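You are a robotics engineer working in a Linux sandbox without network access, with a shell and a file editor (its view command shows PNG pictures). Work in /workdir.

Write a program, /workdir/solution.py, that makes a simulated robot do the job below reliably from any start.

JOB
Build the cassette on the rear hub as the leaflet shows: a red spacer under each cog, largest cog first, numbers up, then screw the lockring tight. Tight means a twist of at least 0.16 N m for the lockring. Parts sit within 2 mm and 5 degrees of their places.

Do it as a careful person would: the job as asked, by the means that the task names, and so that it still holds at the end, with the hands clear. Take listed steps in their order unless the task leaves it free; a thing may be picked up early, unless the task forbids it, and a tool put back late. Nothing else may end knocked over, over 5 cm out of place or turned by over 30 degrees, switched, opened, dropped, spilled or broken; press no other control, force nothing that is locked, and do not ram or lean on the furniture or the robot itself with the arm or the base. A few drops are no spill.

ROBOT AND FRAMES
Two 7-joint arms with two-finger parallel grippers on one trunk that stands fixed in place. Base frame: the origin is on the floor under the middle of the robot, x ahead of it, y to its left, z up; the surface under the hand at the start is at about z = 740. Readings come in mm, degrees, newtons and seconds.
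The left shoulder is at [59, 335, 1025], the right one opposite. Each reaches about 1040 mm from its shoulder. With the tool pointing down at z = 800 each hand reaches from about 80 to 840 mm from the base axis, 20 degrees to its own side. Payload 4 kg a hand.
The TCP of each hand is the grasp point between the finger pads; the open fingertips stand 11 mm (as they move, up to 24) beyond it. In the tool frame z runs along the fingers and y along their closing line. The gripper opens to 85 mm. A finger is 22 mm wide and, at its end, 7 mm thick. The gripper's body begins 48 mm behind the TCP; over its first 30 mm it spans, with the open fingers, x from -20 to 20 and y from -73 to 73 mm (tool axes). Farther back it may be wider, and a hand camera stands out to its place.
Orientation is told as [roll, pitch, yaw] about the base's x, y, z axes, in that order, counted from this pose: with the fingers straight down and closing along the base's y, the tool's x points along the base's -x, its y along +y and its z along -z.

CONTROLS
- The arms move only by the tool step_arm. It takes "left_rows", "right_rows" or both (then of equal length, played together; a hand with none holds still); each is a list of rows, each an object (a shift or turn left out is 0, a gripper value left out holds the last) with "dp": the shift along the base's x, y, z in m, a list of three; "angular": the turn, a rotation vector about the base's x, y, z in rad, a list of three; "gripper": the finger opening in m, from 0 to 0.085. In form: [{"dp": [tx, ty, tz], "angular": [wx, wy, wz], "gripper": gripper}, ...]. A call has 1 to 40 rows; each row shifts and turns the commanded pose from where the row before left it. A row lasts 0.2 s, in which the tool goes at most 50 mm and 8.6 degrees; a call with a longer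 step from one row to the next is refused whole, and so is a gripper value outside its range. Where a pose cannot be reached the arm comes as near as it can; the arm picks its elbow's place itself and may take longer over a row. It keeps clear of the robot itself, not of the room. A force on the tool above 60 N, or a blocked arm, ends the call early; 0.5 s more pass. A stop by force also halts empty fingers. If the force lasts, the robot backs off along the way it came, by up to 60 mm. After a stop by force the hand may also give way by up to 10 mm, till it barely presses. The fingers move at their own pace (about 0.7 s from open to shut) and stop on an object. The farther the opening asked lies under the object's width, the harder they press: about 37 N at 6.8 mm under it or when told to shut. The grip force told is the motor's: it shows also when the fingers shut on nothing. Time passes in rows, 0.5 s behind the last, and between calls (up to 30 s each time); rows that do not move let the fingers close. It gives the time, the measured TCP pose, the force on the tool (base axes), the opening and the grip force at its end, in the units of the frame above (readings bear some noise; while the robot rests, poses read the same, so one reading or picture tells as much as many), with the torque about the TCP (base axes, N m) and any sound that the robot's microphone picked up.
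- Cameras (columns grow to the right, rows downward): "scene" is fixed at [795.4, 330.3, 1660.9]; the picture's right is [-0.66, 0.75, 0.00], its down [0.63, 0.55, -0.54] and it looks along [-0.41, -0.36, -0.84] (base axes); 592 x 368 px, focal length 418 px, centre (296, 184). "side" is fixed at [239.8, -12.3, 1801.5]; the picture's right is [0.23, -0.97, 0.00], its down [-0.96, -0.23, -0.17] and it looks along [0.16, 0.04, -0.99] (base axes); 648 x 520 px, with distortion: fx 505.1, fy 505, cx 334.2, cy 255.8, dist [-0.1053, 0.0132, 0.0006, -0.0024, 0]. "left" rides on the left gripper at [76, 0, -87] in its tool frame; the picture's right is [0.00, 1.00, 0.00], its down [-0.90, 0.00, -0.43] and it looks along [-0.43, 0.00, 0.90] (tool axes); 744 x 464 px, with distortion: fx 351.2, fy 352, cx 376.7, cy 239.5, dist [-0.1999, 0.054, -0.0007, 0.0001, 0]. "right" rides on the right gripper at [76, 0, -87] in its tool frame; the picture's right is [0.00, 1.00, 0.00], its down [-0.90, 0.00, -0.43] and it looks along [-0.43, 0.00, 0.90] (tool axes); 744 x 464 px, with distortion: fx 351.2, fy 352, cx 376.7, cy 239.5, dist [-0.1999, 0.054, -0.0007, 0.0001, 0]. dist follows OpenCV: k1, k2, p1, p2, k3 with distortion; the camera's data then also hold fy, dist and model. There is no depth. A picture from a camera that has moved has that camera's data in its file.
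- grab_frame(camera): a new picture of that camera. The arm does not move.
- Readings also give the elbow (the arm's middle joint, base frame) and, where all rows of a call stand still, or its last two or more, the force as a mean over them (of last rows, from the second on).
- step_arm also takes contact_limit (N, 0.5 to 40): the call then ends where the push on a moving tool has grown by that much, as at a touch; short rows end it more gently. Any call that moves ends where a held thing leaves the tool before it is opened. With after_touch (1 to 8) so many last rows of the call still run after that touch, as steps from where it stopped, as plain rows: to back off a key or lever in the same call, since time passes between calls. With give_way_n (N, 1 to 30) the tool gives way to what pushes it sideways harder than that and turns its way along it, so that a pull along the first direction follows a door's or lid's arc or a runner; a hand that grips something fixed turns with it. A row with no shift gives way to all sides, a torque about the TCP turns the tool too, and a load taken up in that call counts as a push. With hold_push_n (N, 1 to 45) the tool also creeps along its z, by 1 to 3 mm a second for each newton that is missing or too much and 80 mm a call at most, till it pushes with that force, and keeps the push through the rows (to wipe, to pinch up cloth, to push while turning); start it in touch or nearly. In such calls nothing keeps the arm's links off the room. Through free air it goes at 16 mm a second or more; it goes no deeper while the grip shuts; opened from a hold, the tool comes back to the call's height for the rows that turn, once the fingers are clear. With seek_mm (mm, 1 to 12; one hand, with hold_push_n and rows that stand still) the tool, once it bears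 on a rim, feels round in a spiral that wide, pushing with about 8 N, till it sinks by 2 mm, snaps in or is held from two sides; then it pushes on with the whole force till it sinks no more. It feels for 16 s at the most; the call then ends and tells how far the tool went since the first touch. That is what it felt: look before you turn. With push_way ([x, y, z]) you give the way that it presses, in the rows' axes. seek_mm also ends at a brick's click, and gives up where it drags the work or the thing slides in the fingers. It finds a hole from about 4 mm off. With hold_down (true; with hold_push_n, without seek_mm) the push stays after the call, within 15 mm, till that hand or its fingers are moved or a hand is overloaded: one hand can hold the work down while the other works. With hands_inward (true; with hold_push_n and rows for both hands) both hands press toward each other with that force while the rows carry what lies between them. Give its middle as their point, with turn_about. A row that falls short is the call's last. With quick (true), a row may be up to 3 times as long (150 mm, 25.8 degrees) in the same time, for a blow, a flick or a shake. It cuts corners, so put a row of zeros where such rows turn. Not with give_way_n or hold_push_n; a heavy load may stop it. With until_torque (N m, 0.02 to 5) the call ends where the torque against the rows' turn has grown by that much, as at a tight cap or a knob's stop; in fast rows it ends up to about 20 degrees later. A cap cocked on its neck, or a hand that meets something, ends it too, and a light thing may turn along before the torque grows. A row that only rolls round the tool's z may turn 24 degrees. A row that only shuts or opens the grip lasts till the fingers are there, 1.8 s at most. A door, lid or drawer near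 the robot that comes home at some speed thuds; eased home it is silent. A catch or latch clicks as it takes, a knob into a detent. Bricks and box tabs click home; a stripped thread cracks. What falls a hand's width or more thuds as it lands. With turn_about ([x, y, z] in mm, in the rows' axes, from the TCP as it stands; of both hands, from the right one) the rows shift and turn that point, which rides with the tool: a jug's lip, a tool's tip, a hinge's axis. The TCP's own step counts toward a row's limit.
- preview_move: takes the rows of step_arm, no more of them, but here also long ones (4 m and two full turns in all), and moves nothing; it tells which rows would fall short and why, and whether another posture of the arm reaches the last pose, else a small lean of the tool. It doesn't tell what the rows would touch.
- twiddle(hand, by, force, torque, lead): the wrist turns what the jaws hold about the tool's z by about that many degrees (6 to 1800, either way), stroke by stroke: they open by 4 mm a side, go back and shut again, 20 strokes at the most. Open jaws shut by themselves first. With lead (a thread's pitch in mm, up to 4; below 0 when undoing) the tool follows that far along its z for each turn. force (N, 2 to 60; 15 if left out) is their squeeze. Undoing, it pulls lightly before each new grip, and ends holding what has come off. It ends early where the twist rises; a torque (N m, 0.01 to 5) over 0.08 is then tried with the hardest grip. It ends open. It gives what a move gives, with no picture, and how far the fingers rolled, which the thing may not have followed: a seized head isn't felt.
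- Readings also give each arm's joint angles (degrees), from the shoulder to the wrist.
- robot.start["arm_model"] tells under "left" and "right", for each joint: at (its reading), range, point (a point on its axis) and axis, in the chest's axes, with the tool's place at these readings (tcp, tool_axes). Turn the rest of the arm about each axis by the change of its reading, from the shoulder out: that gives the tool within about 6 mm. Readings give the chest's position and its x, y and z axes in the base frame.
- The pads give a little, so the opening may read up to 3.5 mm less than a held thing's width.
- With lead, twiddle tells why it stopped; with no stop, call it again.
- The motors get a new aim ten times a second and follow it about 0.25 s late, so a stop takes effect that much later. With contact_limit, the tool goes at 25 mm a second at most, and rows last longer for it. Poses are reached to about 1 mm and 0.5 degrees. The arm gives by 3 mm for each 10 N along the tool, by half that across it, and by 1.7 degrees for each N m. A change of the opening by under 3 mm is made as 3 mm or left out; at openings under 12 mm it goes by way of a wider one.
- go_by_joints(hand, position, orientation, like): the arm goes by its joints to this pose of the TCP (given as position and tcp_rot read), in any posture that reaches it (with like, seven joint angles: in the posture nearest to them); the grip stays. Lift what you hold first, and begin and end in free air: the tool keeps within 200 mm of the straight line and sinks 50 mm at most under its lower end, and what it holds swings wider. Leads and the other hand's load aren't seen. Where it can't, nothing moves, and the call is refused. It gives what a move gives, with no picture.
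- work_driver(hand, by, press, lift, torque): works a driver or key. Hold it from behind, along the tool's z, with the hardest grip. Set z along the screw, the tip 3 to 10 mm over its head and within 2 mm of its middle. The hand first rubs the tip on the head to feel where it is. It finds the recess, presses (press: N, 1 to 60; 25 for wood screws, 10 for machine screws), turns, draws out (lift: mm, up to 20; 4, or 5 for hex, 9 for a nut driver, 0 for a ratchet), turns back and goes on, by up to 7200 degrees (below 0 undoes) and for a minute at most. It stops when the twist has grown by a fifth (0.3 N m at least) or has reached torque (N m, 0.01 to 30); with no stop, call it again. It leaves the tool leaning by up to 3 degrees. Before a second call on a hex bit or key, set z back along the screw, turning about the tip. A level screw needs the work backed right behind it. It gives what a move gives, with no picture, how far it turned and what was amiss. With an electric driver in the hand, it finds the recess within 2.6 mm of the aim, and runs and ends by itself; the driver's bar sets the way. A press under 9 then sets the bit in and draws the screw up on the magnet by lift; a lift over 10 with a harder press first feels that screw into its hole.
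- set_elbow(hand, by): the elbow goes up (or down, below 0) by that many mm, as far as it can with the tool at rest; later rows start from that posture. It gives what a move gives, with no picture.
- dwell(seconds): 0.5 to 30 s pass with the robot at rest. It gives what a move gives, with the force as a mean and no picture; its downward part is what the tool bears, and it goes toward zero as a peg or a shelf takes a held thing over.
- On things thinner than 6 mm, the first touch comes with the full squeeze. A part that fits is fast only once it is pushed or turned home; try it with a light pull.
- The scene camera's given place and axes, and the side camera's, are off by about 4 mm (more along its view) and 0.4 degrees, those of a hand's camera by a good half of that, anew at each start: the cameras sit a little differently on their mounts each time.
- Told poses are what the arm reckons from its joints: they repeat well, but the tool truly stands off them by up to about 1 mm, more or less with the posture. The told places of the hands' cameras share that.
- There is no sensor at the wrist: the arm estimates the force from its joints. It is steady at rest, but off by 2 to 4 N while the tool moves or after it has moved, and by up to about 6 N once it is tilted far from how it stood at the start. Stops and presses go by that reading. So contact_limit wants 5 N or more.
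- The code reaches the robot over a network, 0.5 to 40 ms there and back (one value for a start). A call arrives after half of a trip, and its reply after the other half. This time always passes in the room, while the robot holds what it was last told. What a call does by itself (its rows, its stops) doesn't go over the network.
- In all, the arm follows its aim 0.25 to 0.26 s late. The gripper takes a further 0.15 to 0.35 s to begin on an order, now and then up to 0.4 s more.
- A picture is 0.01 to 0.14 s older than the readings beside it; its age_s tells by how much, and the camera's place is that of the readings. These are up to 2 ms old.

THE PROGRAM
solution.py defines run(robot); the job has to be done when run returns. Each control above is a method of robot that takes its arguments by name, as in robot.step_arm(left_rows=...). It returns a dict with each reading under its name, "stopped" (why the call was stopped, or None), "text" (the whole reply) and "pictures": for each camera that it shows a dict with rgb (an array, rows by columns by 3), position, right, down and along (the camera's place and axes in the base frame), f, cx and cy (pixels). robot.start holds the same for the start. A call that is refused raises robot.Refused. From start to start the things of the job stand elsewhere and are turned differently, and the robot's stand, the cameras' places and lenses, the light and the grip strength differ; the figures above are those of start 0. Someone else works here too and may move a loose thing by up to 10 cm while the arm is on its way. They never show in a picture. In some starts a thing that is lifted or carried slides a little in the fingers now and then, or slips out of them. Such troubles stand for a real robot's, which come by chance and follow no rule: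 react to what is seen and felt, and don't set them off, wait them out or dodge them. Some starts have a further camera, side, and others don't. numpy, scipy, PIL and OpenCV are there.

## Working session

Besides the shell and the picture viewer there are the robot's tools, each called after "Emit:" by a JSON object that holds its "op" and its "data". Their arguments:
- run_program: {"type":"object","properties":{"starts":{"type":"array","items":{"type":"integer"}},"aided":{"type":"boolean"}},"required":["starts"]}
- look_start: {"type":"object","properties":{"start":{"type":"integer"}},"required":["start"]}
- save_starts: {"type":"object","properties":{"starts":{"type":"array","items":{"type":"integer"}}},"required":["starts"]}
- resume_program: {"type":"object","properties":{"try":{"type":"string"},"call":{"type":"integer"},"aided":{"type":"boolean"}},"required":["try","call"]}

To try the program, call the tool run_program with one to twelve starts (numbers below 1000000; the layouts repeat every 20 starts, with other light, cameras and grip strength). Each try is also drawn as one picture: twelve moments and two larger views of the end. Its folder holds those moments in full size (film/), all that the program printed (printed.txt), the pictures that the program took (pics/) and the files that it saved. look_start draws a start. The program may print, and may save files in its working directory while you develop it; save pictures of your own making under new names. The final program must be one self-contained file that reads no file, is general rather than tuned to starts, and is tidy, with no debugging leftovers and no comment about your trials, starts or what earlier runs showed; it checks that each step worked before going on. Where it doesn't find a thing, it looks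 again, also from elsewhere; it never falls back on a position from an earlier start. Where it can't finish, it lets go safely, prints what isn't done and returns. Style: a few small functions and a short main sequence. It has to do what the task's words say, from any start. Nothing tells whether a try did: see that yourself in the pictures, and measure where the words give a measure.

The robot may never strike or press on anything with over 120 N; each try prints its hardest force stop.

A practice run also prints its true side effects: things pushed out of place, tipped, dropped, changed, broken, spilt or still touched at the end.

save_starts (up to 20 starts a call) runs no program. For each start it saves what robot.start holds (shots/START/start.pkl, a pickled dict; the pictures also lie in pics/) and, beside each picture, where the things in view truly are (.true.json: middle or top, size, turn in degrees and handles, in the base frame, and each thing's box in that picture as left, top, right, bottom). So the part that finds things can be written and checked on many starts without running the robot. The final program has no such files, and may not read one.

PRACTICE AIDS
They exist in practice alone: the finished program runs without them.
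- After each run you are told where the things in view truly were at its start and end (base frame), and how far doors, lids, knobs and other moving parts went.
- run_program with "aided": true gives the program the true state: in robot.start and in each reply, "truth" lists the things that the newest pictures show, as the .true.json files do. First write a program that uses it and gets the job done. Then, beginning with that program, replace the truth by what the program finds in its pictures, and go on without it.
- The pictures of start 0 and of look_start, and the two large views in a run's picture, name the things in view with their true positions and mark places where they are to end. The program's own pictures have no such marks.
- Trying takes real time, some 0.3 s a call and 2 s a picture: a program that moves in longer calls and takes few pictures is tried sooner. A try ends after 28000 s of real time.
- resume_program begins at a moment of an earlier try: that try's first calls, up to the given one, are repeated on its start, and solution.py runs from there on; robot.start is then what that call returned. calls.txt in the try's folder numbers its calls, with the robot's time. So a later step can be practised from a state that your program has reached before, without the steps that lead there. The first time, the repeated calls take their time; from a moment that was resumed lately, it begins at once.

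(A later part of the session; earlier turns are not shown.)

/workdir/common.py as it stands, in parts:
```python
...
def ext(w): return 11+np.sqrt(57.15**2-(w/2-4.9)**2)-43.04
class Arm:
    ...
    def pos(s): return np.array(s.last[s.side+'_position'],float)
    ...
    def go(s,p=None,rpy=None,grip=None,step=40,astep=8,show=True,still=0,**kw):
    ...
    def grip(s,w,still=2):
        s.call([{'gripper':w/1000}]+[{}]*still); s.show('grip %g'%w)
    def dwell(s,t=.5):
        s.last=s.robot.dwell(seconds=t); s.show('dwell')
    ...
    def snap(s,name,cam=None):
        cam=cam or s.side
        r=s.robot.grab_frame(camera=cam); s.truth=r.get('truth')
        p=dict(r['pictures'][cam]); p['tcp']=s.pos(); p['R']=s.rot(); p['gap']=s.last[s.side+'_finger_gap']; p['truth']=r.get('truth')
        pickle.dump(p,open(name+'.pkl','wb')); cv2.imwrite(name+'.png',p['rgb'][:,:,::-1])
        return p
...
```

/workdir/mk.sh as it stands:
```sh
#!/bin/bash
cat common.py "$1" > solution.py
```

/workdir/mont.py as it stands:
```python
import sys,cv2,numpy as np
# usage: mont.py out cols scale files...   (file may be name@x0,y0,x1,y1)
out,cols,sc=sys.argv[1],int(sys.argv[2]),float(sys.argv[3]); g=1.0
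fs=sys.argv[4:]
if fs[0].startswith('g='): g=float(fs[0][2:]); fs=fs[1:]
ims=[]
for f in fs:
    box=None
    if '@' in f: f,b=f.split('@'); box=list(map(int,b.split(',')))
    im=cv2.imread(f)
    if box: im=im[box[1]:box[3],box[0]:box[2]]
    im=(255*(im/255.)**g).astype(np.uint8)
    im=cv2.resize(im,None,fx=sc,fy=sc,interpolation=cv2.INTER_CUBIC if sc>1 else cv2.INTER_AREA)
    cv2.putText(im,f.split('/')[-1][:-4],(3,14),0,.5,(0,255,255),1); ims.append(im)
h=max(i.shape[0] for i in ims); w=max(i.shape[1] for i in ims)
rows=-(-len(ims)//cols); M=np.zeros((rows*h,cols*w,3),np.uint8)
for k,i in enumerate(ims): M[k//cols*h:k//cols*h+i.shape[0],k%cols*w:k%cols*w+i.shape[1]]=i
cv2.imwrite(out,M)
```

View /workdir/v/a.png

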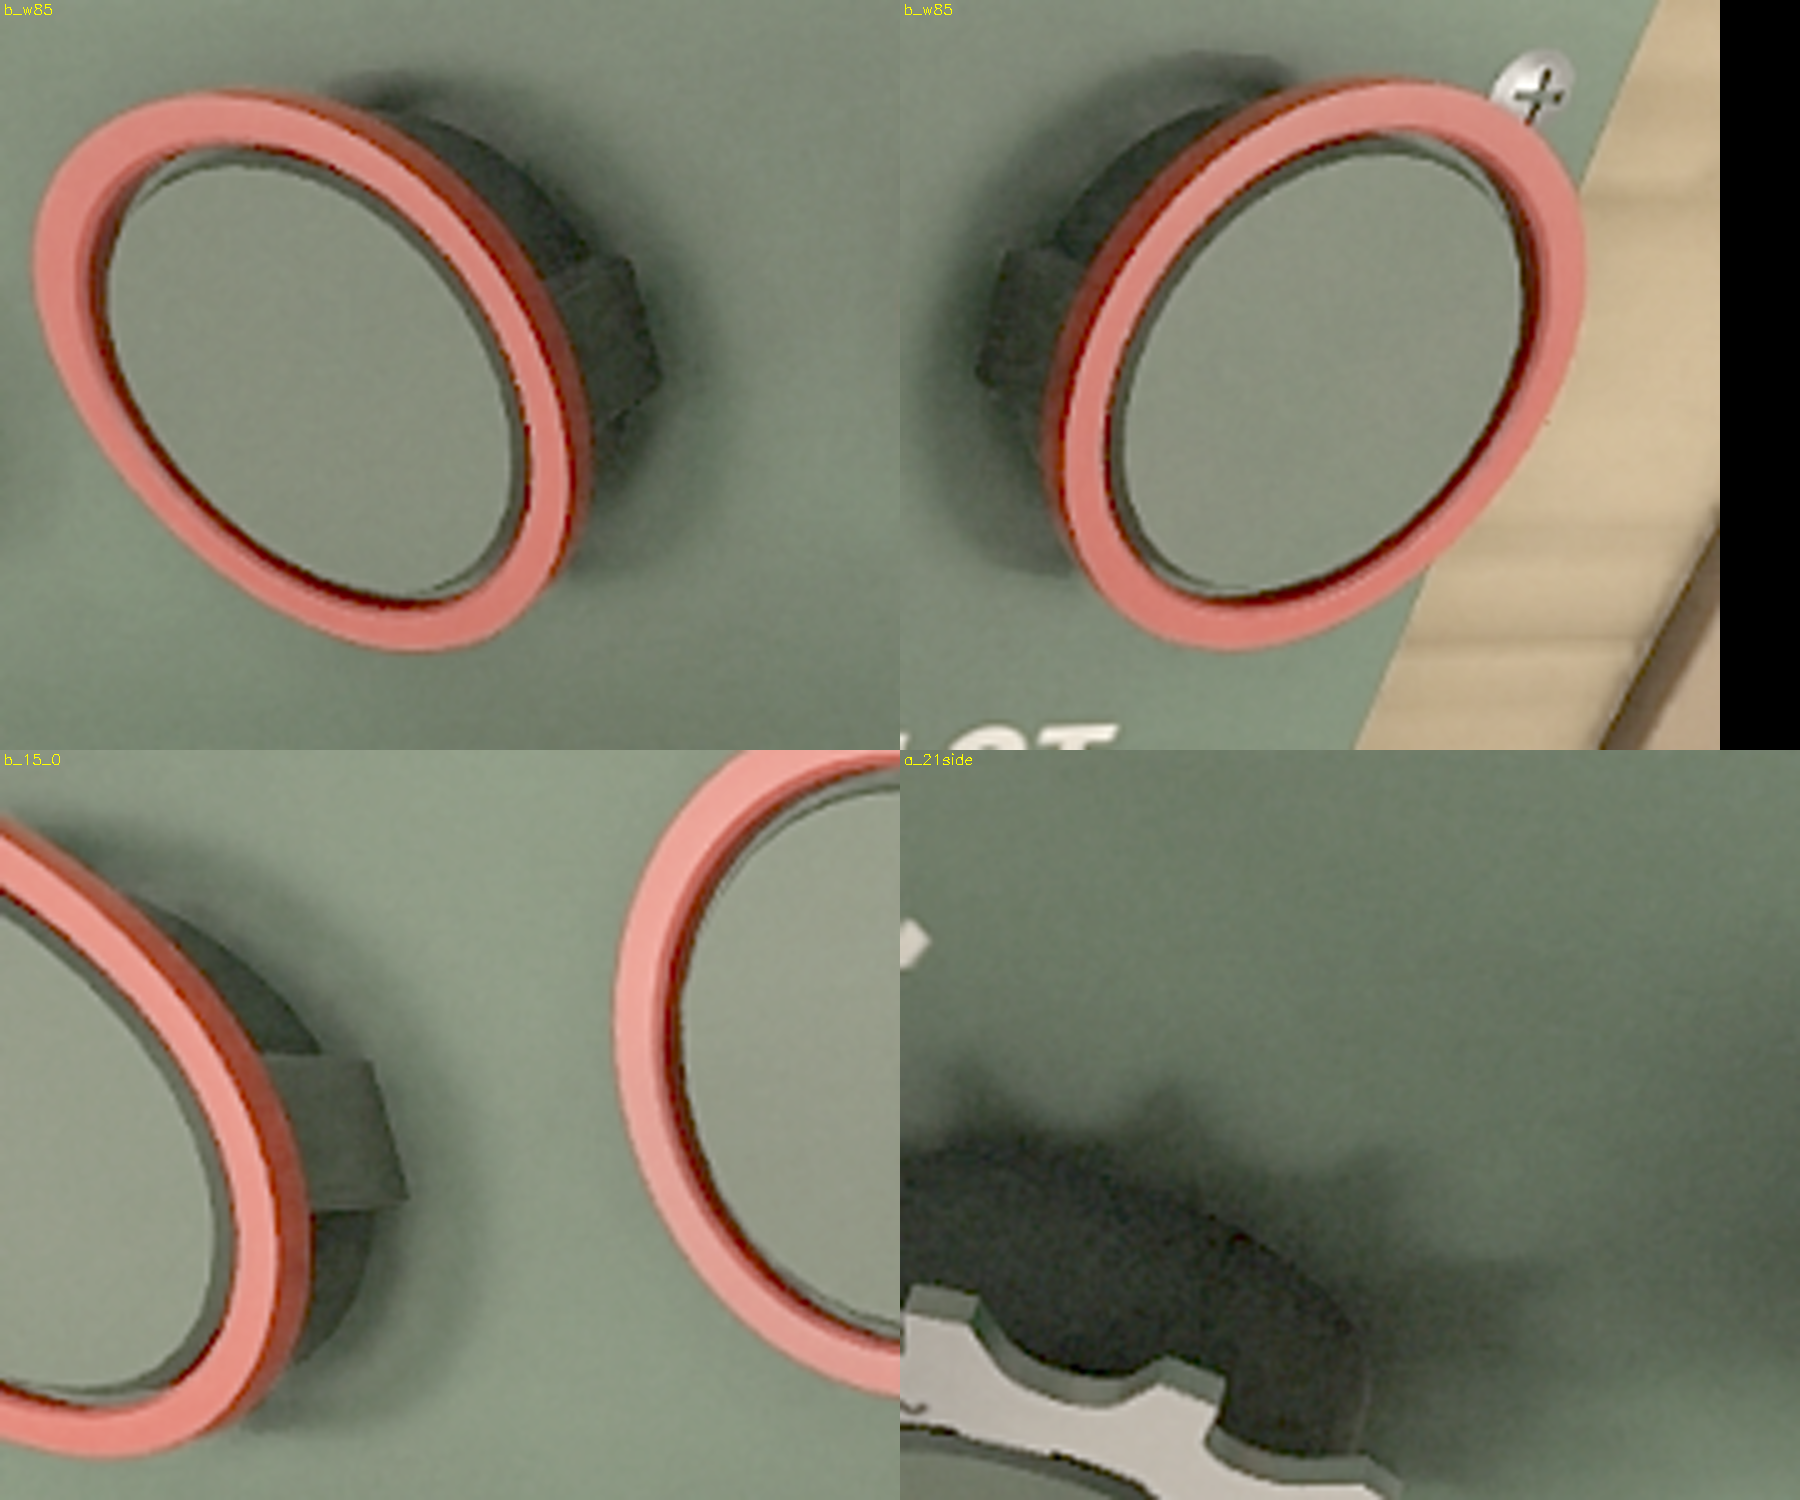

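```bash
cd /workdir; R=runs/005_start0; python3 mont.py v/a.png 2 3 g=0.7 $R/c_{0,1,2,3,4}.png@230,190,530,400
```

```text
(no output)
```

View /workdir/v/a.png

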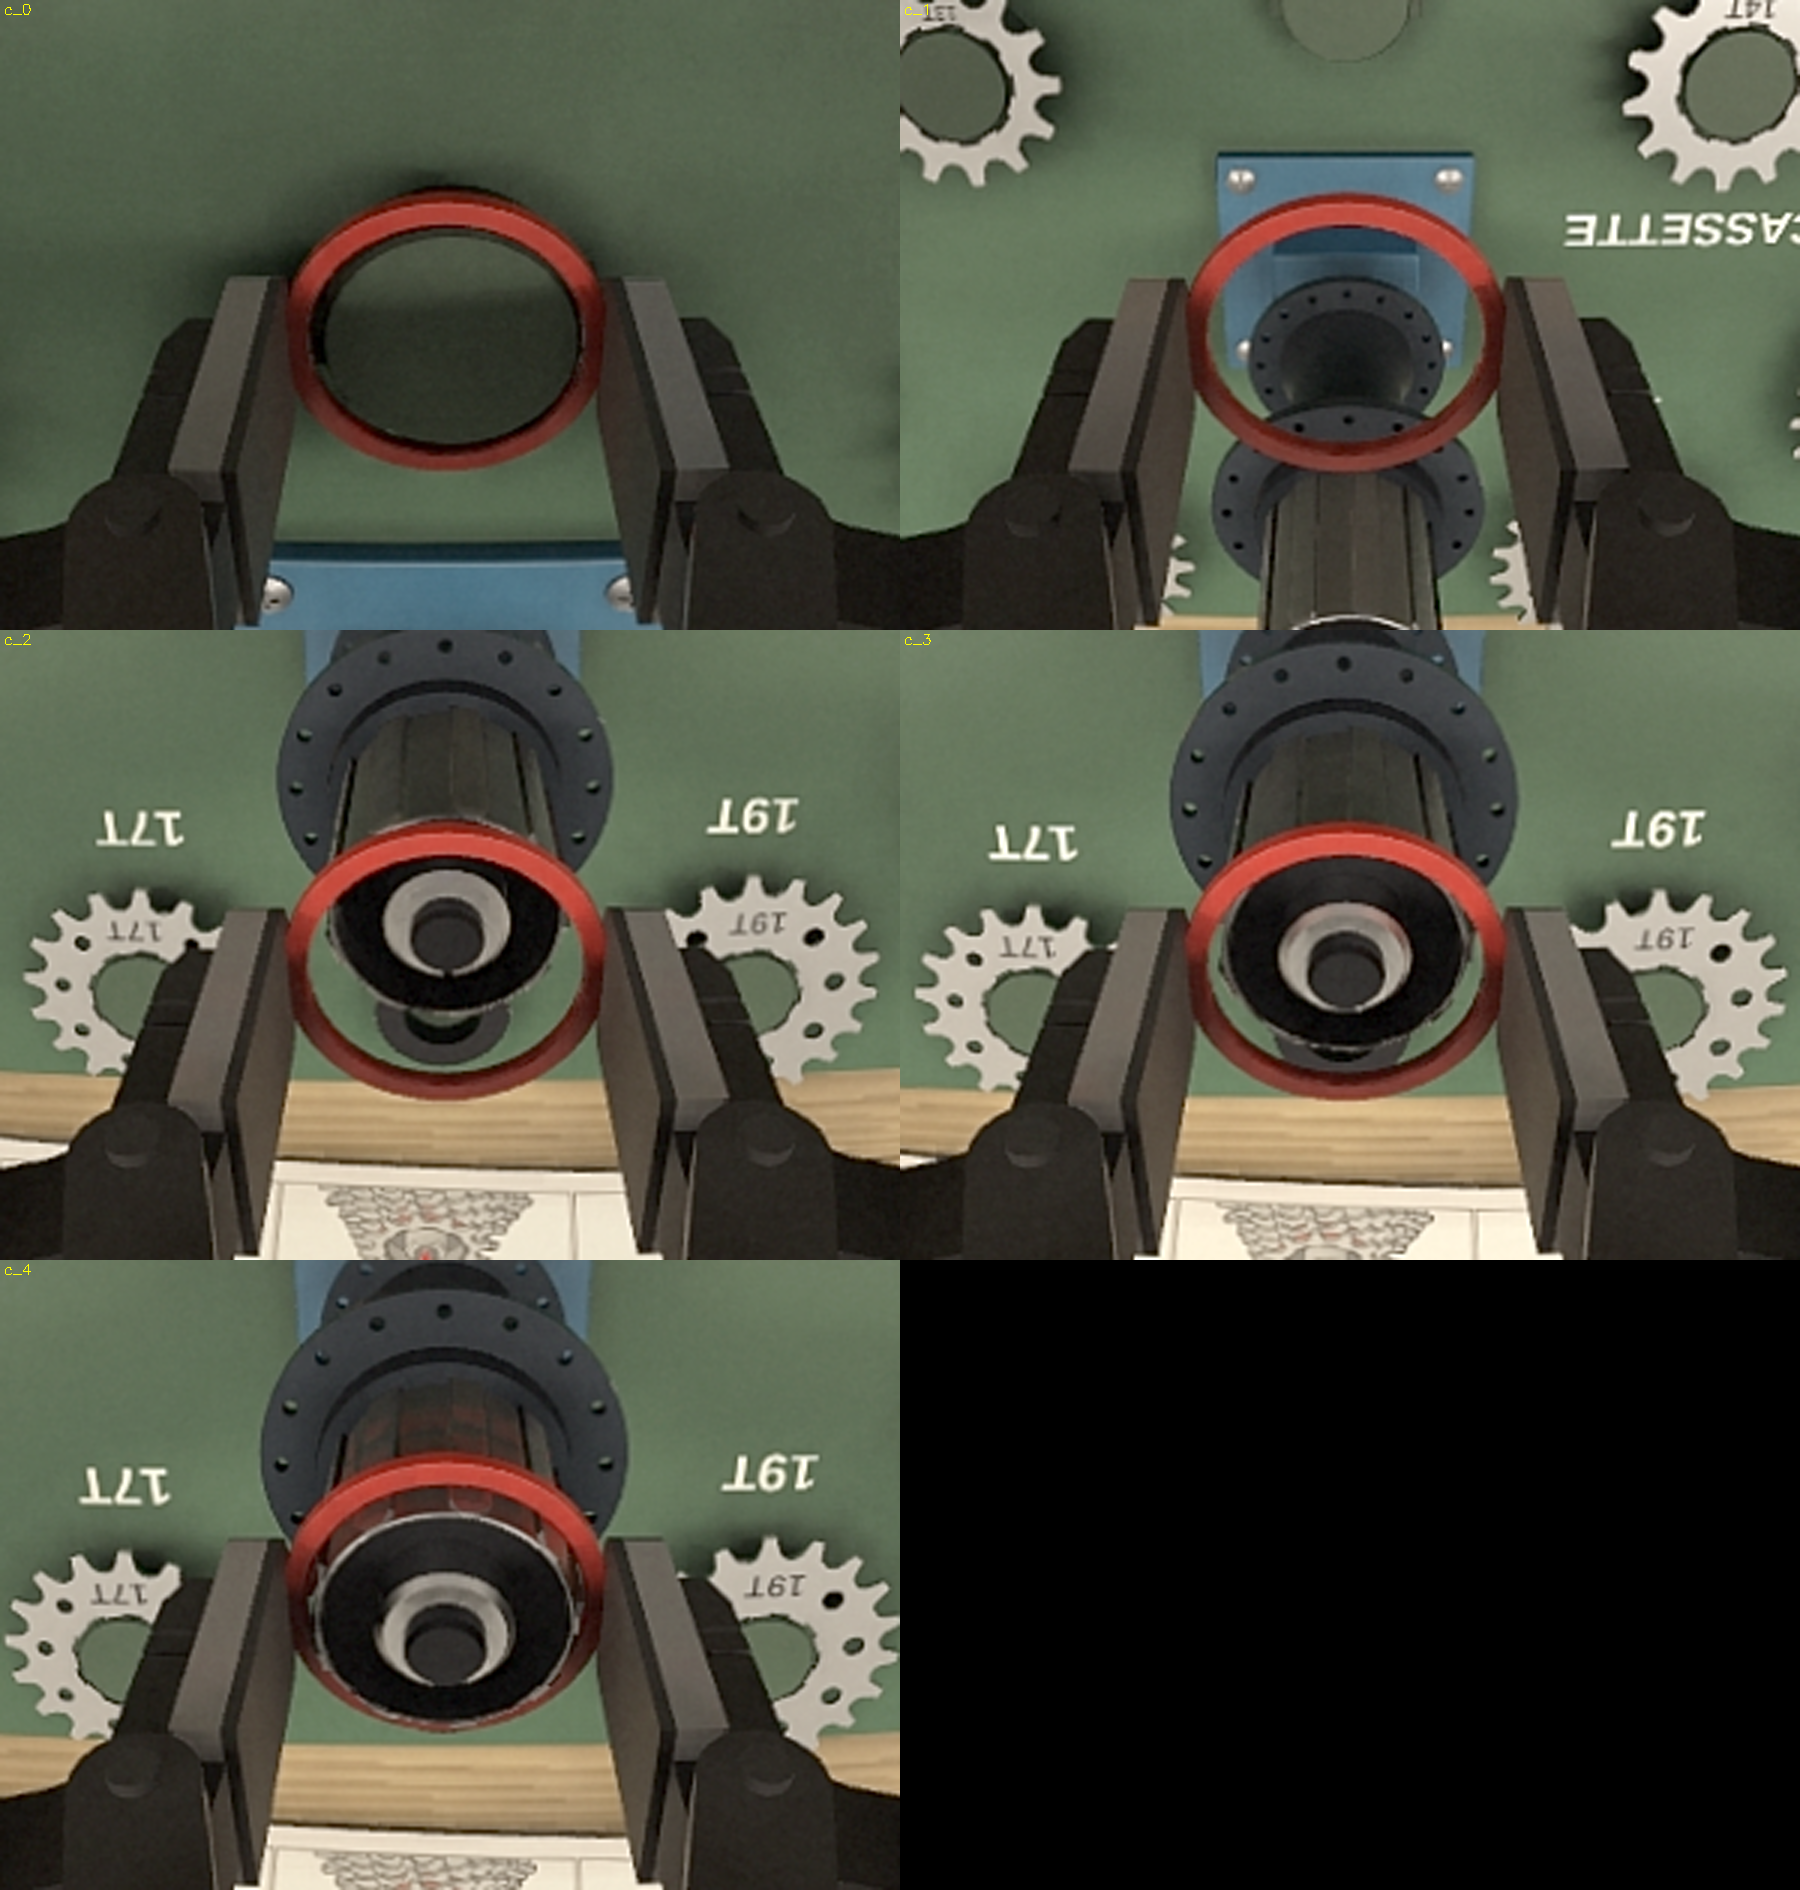

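```bash
cd /workdir; cat > e4.py <<'EOF'
def precise(A,p,n=4,tol=.15):
    p=np.array(p,float)
    for i in range(n):
        e=p-A.pos()
        if np.abs(e[:2]).max()<=tol: break
        A.go(A.p+e,still=1)
def near(A,c):
    for x in A.truth:
        if np.hypot(x['centre'][0]-c[0],x['centre'][1]-c[1])<30: print('   truth',x['name'],x['centre'],x['yaw'],x['tilt'],x['foot_top_z'])
def run(robot):
    L=Arm(robot,'left'); Rr=Arm(robot,'right')
    H=np.array([525,0.])
    Rr.go([380,-330,1100],[0,0,0])
    L.go([442,0,930],[0,0,0],grip=52)
    L.go([442,0,790],still=1)
    L.go([442,0,752+ext(41)],still=1,step=8)
    L.grip(30); off=L.pos()[:2]-[442,0]
    L.go([442,0,800],step=10)
    L.go([442,0,890+ext(41)+8])
    L.go([*(H+off),890+ext(41)+8],still=2)
    L.go([*(H+off),890+ext(41)],still=2)
    L.go([*(H+off),848+ext(41)],step=2,contact_limit=8); L.dwell(); L.snap('d_0'); near(L,H)
    L.go(L.p+[0,0,1]); L.grip(50); L.go([*H,930]); L.snap('d_1'); near(L,H)
    d=29.5
    L.go([570+d,186,930],grip=85)
    L.go([570+d,186,780],still=2)
    L.go([570+d,186,757.5+ext(83)],step=1,contact_limit=6); L.snap('d_2')
    L.grip(70); L.snap('d_3'); near(L,[570,186]); off=L.pos()[:2]-[570,186]
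    L.go(L.p+[0,0,20],step=5,still=2);L.snap('d_4'); near(L,[570,186])
    L.go([570+d,186,920]);
    L.go([*(H+off),920],step=20,still=2); L.snap('d_5'); near(L,H)
    L.go([*(H+off),889+ext(83)],still=2); precise(L,[*(H+off),889+ext(83)]); L.snap('d_6'); near(L,H)
    L.go(L.p+[0,0,-10],step=.5,contact_limit=5); L.dwell(); L.snap('d_7'); near(L,H)
EOF
./mk.sh e4.py
```

```text
(no output)
```

Emit:
{"op": "run_program", "data": {"starts": [0], "aided": true}}

```text
start 0: the program ran to its end; ended at 49 s after 36 calls; force stops 0; side effects: none; picture: runs/006_start0/film.png
truly, at the start (base frame, mm): cassette spacer middle [374.0, 207.0, 755.0], turned -90.0 degrees; twenty-one-tooth cog middle [570.0, 186.0, 761.0], turned -90.0 degrees; cassette spacer middle [374.0, 138.0, 755.0], turned -90.0 degrees; nineteen-tooth cog middle [635.0, 90.0, 761.0], turned -90.0 degrees; cassette spacer middle [374.0, 69.0, 755.0], turned -90.0 degrees; seventeen-tooth cog middle [635.0, -88.0, 761.0], turned -90.0 degrees; cassette spacer middle [374.0, 0.0, 755.0], turned -90.0 degrees; sixteen-tooth cog middle [568.0, -190.0, 761.0], turned -90.0 degrees; cassette spacer middle [374.0, -69.0, 755.0], turned -90.0 degrees; fifteen-tooth cog middle [458.0, 198.0, 761.0], turned -90.0 degrees; cassette spacer middle [374.0, -138.0, 755.0], turned -90.0 degrees; fourteen-tooth cog middle [462.0, 103.0, 761.0], turned -90.0 degrees; cassette spacer middle [374.0, -207.0, 755.0], turned -90.0 degrees; thirteen-tooth cog middle [462.0, -103.0, 761.0], turned -90.0 degrees; cassette spacer middle [442.0, 0.0, 755.0], turned -90.0 degrees; twelve-tooth cog middle [458.0, -198.0, 761.0], turned -90.0 degrees
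truly, at the end (base frame, mm): cassette spacer middle [374.0, 207.0, 755.0], turned -90.0 degrees; twenty-one-tooth cog middle [559.0, 187.0, 761.0], turned -101.0 degrees; cassette spacer middle [374.0, 138.0, 755.0], turned -90.0 degrees; nineteen-tooth cog middle [635.0, 90.0, 761.0], turned -90.0 degrees; cassette spacer middle [374.0, 69.0, 755.0], turned -90.0 degrees; seventeen-tooth cog middle [635.0, -88.0, 761.0], turned -90.0 degrees; cassette spacer middle [374.0, 0.0, 755.0], turned -90.0 degrees; sixteen-tooth cog middle [568.0, -190.0, 761.0], turned -90.0 degrees; cassette spacer middle [374.0, -69.0, 755.0], turned -90.0 degrees; fifteen-tooth cog middle [458.0, 198.0, 761.0], turned -90.0 degrees; cassette spacer middle [374.0, -138.0, 755.0], turned -90.0 degrees; fourteen-tooth cog middle [462.0, 103.0, 761.0], turned -90.0 degrees; cassette spacer middle [374.0, -207.0, 755.0], turned -90.0 degrees; thirteen-tooth cog middle [462.0, -103.0, 761.0], turned -90.0 degrees; cassette spacer middle [525.0, 0.0, 853.0], turned -90.0 degrees; twelve-tooth cog middle [458.0, -198.0, 761.0], turned -90.0 degrees
.2, 0.1] F [-1.1, -0.1, -0.8] T [0.23, -0.5, 0.04] gap 85.2 0.0 stop None
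go l t 27.6 p [599.4, 185.8, 780.4] err [-0.1, -0.2, 0.4] rot [0.0, 0.2, 0.1] F [-2.0, 0.9, 1.5] T [0.05, -0.18, -0.11] gap 85.2 0.0 stop None
go l t 30.4 p [599.4, 185.7, 769.3] err [-0.1, -0.3, -0.1] rot [0.0, 0.2, 0.1] F [-0.8, -0.3, -1.7] T [0.21, -0.16, 0.01] gap 85.2 0.0 stop None
grip 70 l t 32.7 p [599.2, 185.8, 769.2] err [-0.3, -0.2, -0.2] rot [0.0, 0.1, -0.1] F [-2.9, 0.5, 0.4] T [0.16, -0.55, -0.12] gap 79.2 5.1 stop stopped in row 3 (left hand): the held thing left the tool; the commanded pose is now the measured one
   truth twenty-one-tooth cog [569.0, 186.0, 761.0] -93.0 0 [760.0, 762.0]
go l t 33.7 p [599.4, 185.9, 784.2] err [0.0, 0.0, 0.0] rot [-0.1, 0.2, 0.1] F [-0.8, -0.2, -0.6] T [0.2, -0.23, -0.28] gap 68.0 0.1 stop stopped in row 4 (left hand): the held thing left the tool; the commanded pose is now the measured one
   truth twenty-one-tooth cog [559.0, 187.0, 761.0] -101.0 21 [741.0, 780.0]
go l t 35.1 p [599.7, 186.3, 919.9] err [0.2, 0.3, -0.1] rot [-0.2, 0.2, 0.0] F [-1.1, -0.3, -1.4] T [0.18, -0.34, -0.07] gap 71.2 0.1 stop None
go l t 38.1 p [554.3, -0.2, 919.2] err [0.1, -0.0, -0.8] rot [-0.1, 0.3, 0.1] F [-1.2, 0.2, 0.5] T [-0.01, -0.22, -0.1] gap 71.2 0.1 stop None
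   truth cassette spacer [525.0, 0.0, 853.0] -90.0 0 [852.0, 855.0]
go l t 39.3 p [554.5, 0.0, 901.1] err [0.3, 0.2, 0.2] rot [-0.1, 0.2, 0.1] F [-2.1, -0.4, -0.9] T [-0.01, -0.42, 0.07] gap 71.2 0.1 stop None
go l t 40.2 p [554.4, -0.1, 901.0] err [0.5, 0.3, 0.4] rot [-0.1, 0.2, 0.1] F [-2.1, -0.4, -1.0] T [-0.01, -0.39, 0.08] gap 71.2 0.1 stop None
go l t 41.1 p [554.5, -0.3, 899.7] err [0.8, 0.2, -0.8] rot [-0.1, 0.3, 0.1] F [-3.2, 0.2, -1.5] T [-0.05, -0.53, 0.08] gap 71.2 0.1 stop None
go l t 42.1 p [554.1, -0.4, 901.2] err [0.7, -0.0, -0.4] rot [-0.1, 0.2, 0.1] F [-3.0, -1.5, -0.8] T [0.23, -0.53, 0.03] gap 71.2 0.1 stop None
go l t 43.0 p [554.0, -0.4, 901.0] err [0.5, -0.2, -0.3] rot [-0.1, 0.2, 0.1] F [-3.0, -1.5, -0.9] T [0.22, -0.53, 0.03] gap 71.2 0.0 stop None
   truth cassette spacer [525.0, 0.0, 853.0] -90.0 0 [852.0, 855.0]
go l t 47.6 p [553.8, -0.0, 890.7] err [0.3, 0.2, -0.6] rot [-0.1, 0.2, 0.1] F [-1.3, -0.6, -1.2] T [0.12, -0.15, 0.19] gap 71.2 0.1 stop None
dwell l t 48.6 p [553.8, -0.0, 890.9] err [0.3, 0.2, -0.4] rot [-0.1, 0.2, 0.1] F [-1.4, -0.7, -1.2] T [0.11, -0.16, 0.19] gap 71.2 0.0 stop None
   truth cassette spacer [525.0, 0.0, 853.0] -90.0 0 [852.0, 855.0]
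```

```bash
cd /workdir; R=$(ls -d runs/* | tail -1); cut -c1-190 $R/printed.txt;  python3 mont.py v/a.png 2 1.3 g=0.7 $R/d_{1,3,4,5,6,7}.png
```

```text
go r t 1.5 p [379.3, -329.9, 1100.5] err [-0.7, 0.1, 0.5] rot [0.1, -0.1, 0.0] F [1.0, 2.3, -2.4] T [-0.31, 0.09, 0.1] gap 85.2 0.1 stop None
go l t 4.4 p [442.1, 0.5, 931.3] err [0.1, 0.5, 1.3] rot [0.0, 0.1, 0.1] F [-3.0, -0.5, -0.1] T [0.15, -0.31, -0.07] gap 52.4 0.1 stop None
go l t 6.7 p [442.5, 0.2, 790.6] err [0.5, 0.2, 0.6] rot [0.0, 0.1, 0.1] F [-2.5, 0.9, -0.8] T [0.02, -0.42, -0.19] gap 52.4 0.0 stop None
go l t 7.8 p [442.1, -0.1, 775.4] err [0.1, -0.1, 0.5] rot [0.0, 0.1, 0.1] F [-0.6, 0.7, -0.6] T [-0.13, -0.14, 0.17] gap 52.4 0.1 stop None
grip 30 l t 9.4 p [442.1, -0.1, 775.5] err [0.1, -0.1, 0.6] rot [0.0, 0.1, 0.1] F [-0.7, 0.8, -0.6] T [-0.15, -0.15, 0.16] gap 41.2 33.8 stop None
go l t 10.5 p [442.1, -0.1, 800.3] err [0.1, -0.1, 0.3] rot [0.0, 0.1, 0.1] F [-1.4, -0.8, -0.4] T [0.06, -0.29, -0.28] gap 41.2 33.6 stop None
go l t 12.0 p [442.2, -0.1, 921.8] err [0.2, -0.1, 0.9] rot [0.0, 0.1, 0.1] F [-2.9, -1.3, 0.4] T [0.32, -0.55, -0.1] gap 41.2 33.7 stop None
go l t 13.5 p [525.7, -0.2, 921.4] err [0.6, -0.1, 0.5] rot [0.0, 0.1, 0.1] F [-2.2, -1.4, -0.9] T [0.11, -0.4, -0.07] gap 41.2 33.6 stop None
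go l t 14.7 p [525.9, -0.2, 914.1] err [0.8, -0.1, 1.2] rot [0.0, 0.1, 0.1] F [-2.5, -0.2, -0.5] T [-0.02, -0.53, -0.1] gap 41.2 33.7 stop None
go l t 19.4 p [525.1, 0.0, 873.4] err [0.0, 0.1, 2.5] rot [0.1, 0.1, 0.2] F [-4.9, 3.9, 4.2] T [-0.04, -0.36, 0.0] gap 41.2 34.3 stop None
dwell l t 20.4 p [525.1, 0.0, 873.4] err [0.0, 0.1, 2.5] rot [0.0, 0.2, 0.2] F [-4.9, 3.9, 4.1] T [-0.04, -0.34, -0.02] gap 41.2 33.9 stop None
   truth cassette spacer [525.0, 0.0, 853.0] -90.0 0 [852.0, 855.0]
go l t 21.2 p [525.1, 0.0, 873.4] err [0.0, 0.1, 1.5] rot [0.1, 0.2, 0.2] F [-4.5, 3.5, 2.6] T [-0.02, -0.35, -0.01] gap 41.2 34.0 stop None
grip 50 l t 23.2 p [525.0, 0.0, 873.4] err [-0.1, 0.1, 1.5] rot [0.0, 0.1, 0.1] F [-1.8, 0.2, 0.1] T [-0.03, -0.37, 0.0] gap 50.4 0.1 stop None
go l t 24.1 p [524.5, -0.4, 930.1] err [-0.5, -0.4, 0.1] rot [0.0, 0.2, 0.1] F [-2.8, -0.2, -1.8] T [0.07, -0.33, -0.12] gap 50.4 0.0 stop None
   truth cassette spacer [525.0, 0.0, 853.0] -90.0 0 [852.0, 855.0]
go l t 25.9 p [599.7, 186.9, 930.3] err [0.2, 0.9, 0.3] rot [-0.2, 0.2, 0.1] F [-1.1, -0.1, -0.8] T [0.23, -0.5, 0.04] gap 85.2 0.0 stop None
go l t 27.6 p [599.4, 185.8, 780.4] err [-0.1, -0.2, 0.4] rot [0.0, 0.2, 0.1] F [-2.0, 0.9, 1.5] T [0.05, -0.18, -0.11] gap 85.2 0.0 stop None
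go l t 30.4 p [599.4, 185.7, 769.3] err [-0.1, -0.3, -0.1] rot [0.0, 0.2, 0.1] F [-0.8, -0.3, -1.7] T [0.21, -0.16, 0.01] gap 85.2 0.0 stop None
grip 70 l t 32.7 p [599.2, 185.8, 769.2] err [-0.3, -0.2, -0.2] rot [0.0, 0.1, -0.1] F [-2.9, 0.5, 0.4] T [0.16, -0.55, -0.12] gap 79.2 5.1 stop stopped in row 3 (left hand): the held thing 
   truth twenty-one-tooth cog [569.0, 186.0, 761.0] -93.0 0 [760.0, 762.0]
go l t 33.7 p [599.4, 185.9, 784.2] err [0.0, 0.0, 0.0] rot [-0.1, 0.2, 0.1] F [-0.8, -0.2, -0.6] T [0.2, -0.23, -0.28] gap 68.0 0.1 stop stopped in row 4 (left hand): the held thing left th
   truth twenty-one-tooth cog [559.0, 187.0, 761.0] -101.0 21 [741.0, 780.0]
go l t 35.1 p [599.7, 186.3, 919.9] err [0.2, 0.3, -0.1] rot [-0.2, 0.2, 0.0] F [-1.1, -0.3, -1.4] T [0.18, -0.34, -0.07] gap 71.2 0.1 stop None
go l t 38.1 p [554.3, -0.2, 919.2] err [0.1, -0.0, -0.8] rot [-0.1, 0.3, 0.1] F [-1.2, 0.2, 0.5] T [-0.01, -0.22, -0.1] gap 71.2 0.1 stop None
   truth cassette spacer [525.0, 0.0, 853.0] -90.0 0 [852.0, 855.0]
go l t 39.3 p [554.5, 0.0, 901.1] err [0.3, 0.2, 0.2] rot [-0.1, 0.2, 0.1] F [-2.1, -0.4, -0.9] T [-0.01, -0.42, 0.07] gap 71.2 0.1 stop None
go l t 40.2 p [554.4, -0.1, 901.0] err [0.5, 0.3, 0.4] rot [-0.1, 0.2, 0.1] F [-2.1, -0.4, -1.0] T [-0.01, -0.39, 0.08] gap 71.2 0.1 stop None
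go l t 41.1 p [554.5, -0.3, 899.7] err [0.8, 0.2, -0.8] rot [-0.1, 0.3, 0.1] F [-3.2, 0.2, -1.5] T [-0.05, -0.53, 0.08] gap 71.2 0.1 stop None
go l t 42.1 p [554.1, -0.4, 901.2] err [0.7, -0.0, -0.4] rot [-0.1, 0.2, 0.1] F [-3.0, -1.5, -0.8] T [0.23, -0.53, 0.03] gap 71.2 0.1 stop None
go l t 43.0 p [554.0, -0.4, 901.0] err [0.5, -0.2, -0.3] rot [-0.1, 0.2, 0.1] F [-3.0, -1.5, -0.9] T [0.22, -0.53, 0.03] gap 71.2 0.0 stop None
   truth cassette spacer [525.0, 0.0, 853.0] -90.0 0 [852.0, 855.0]
go l t 47.6 p [553.8, -0.0, 890.7] err [0.3, 0.2, -0.6] rot [-0.1, 0.2, 0.1] F [-1.3, -0.6, -1.2] T [0.12, -0.15, 0.19] gap 71.2 0.1 stop None
dwell l t 48.6 p [553.8, -0.0, 890.9] err [0.3, 0.2, -0.4] rot [-0.1, 0.2, 0.1] F [-1.4, -0.7, -1.2] T [0.11, -0.16, 0.19] gap 71.2 0.0 stop None
   truth cassette spacer [525.0, 0.0, 853.0] -90.0 0 [852.0, 855.0]
```

View /workdir/v/a.png

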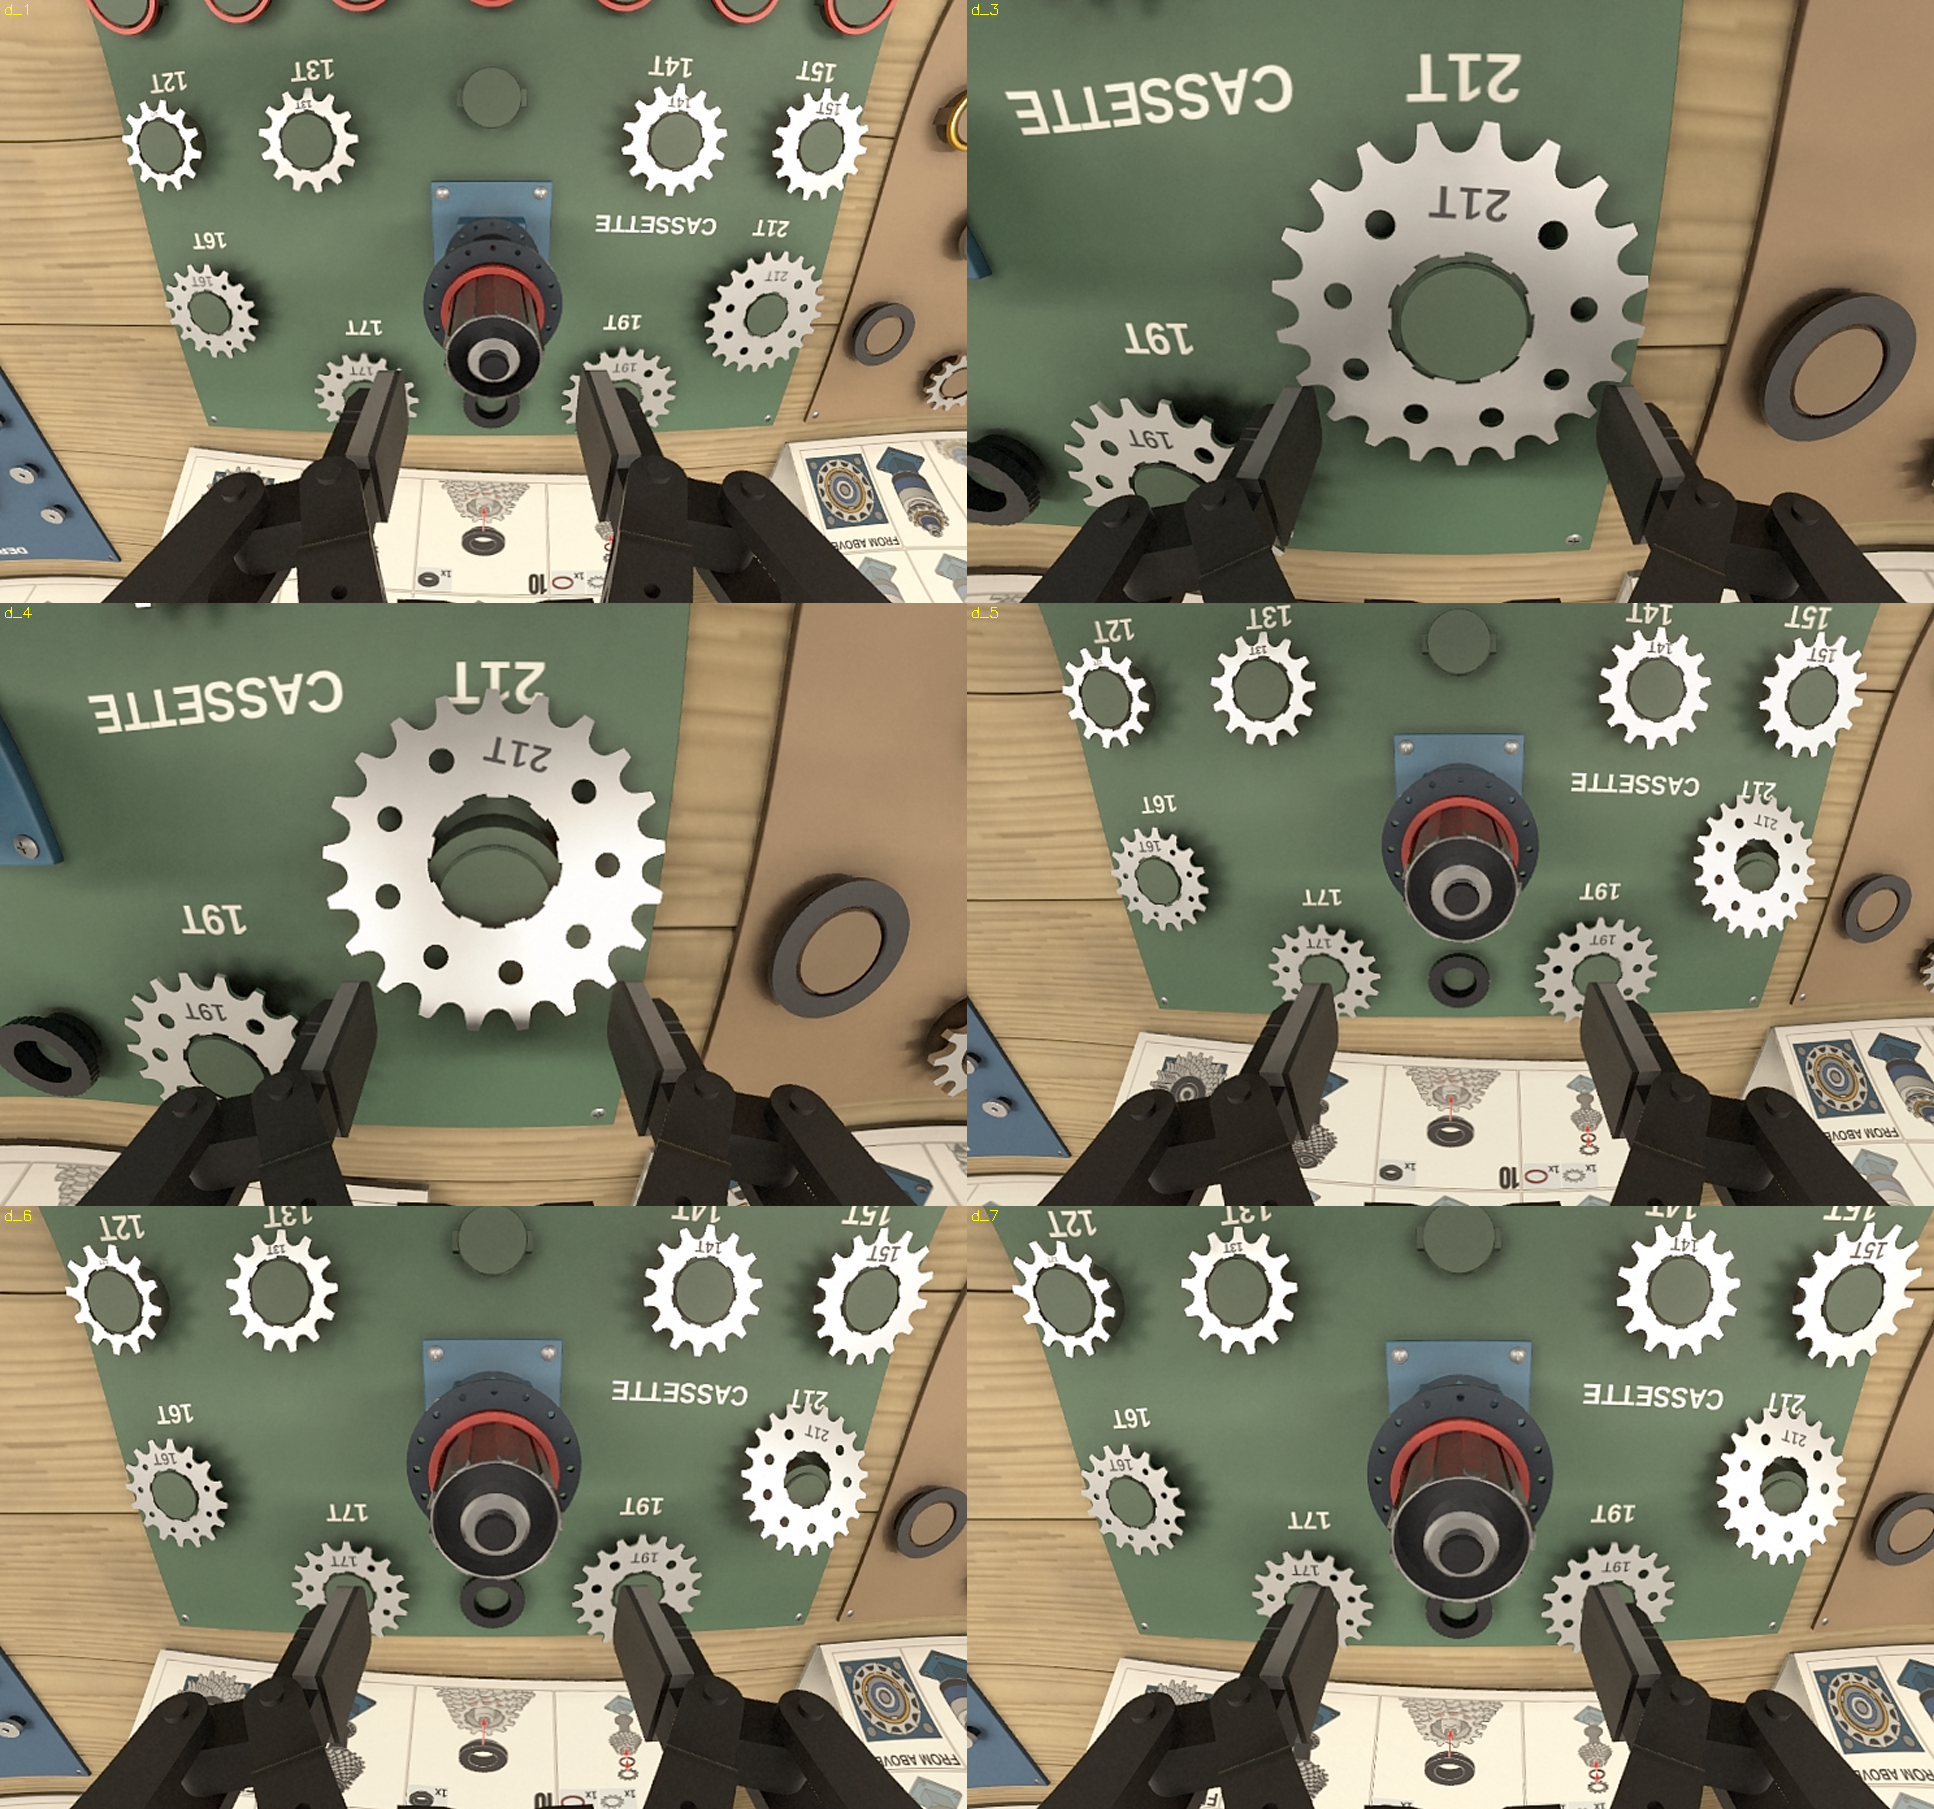

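```bash
cd /workdir; cat >> common.py <<'EOF'
def precise(A,p,n=4,tol=.15):
    p=np.array(p,float)
    for i in range(n):
        e=p-A.pos()
        if np.abs(e[:2]).max()<=tol: break
        A.go(A.p+e,still=1)
def near(A,c,r=30):
    for x in A.truth:
        if np.hypot(x['centre'][0]-c[0],x['centre'][1]-c[1])<r: print('   truth',x['name'],x['centre'],x['yaw'],x['tilt'],x['foot_top_z'])
EOF
cat > e5.py <<'EOF'
def run(robot):
    L=Arm(robot,'left'); Rr=Arm(robot,'right')
    H=np.array([525,0.]); C=np.array([570,186.])
    d=31
    L.go([570+d,186,930],[0,0,0],grip=85)
    L.go([570+d,186,780],still=2)
    L.go([570+d,186,757+ext(84)],step=3,still=1)
    L.go([570+15,186,757+ext(84)],step=.5,contact_limit=8); L.dwell(); L.snap('d_2'); near(L,C)
    L.grip(76,still=3); L.dwell(); L.snap('d_3'); near(L,C)
    L.go(L.p+[0,0,6],step=2,still=2);L.snap('d_4'); near(L,C)
    L.dwell(5);L.snap('d_5'); near(L,C)
    L.dwell(10);L.snap('d_6'); near(L,C)
EOF
./mk.sh e5.py
```

```text
(no output)
```

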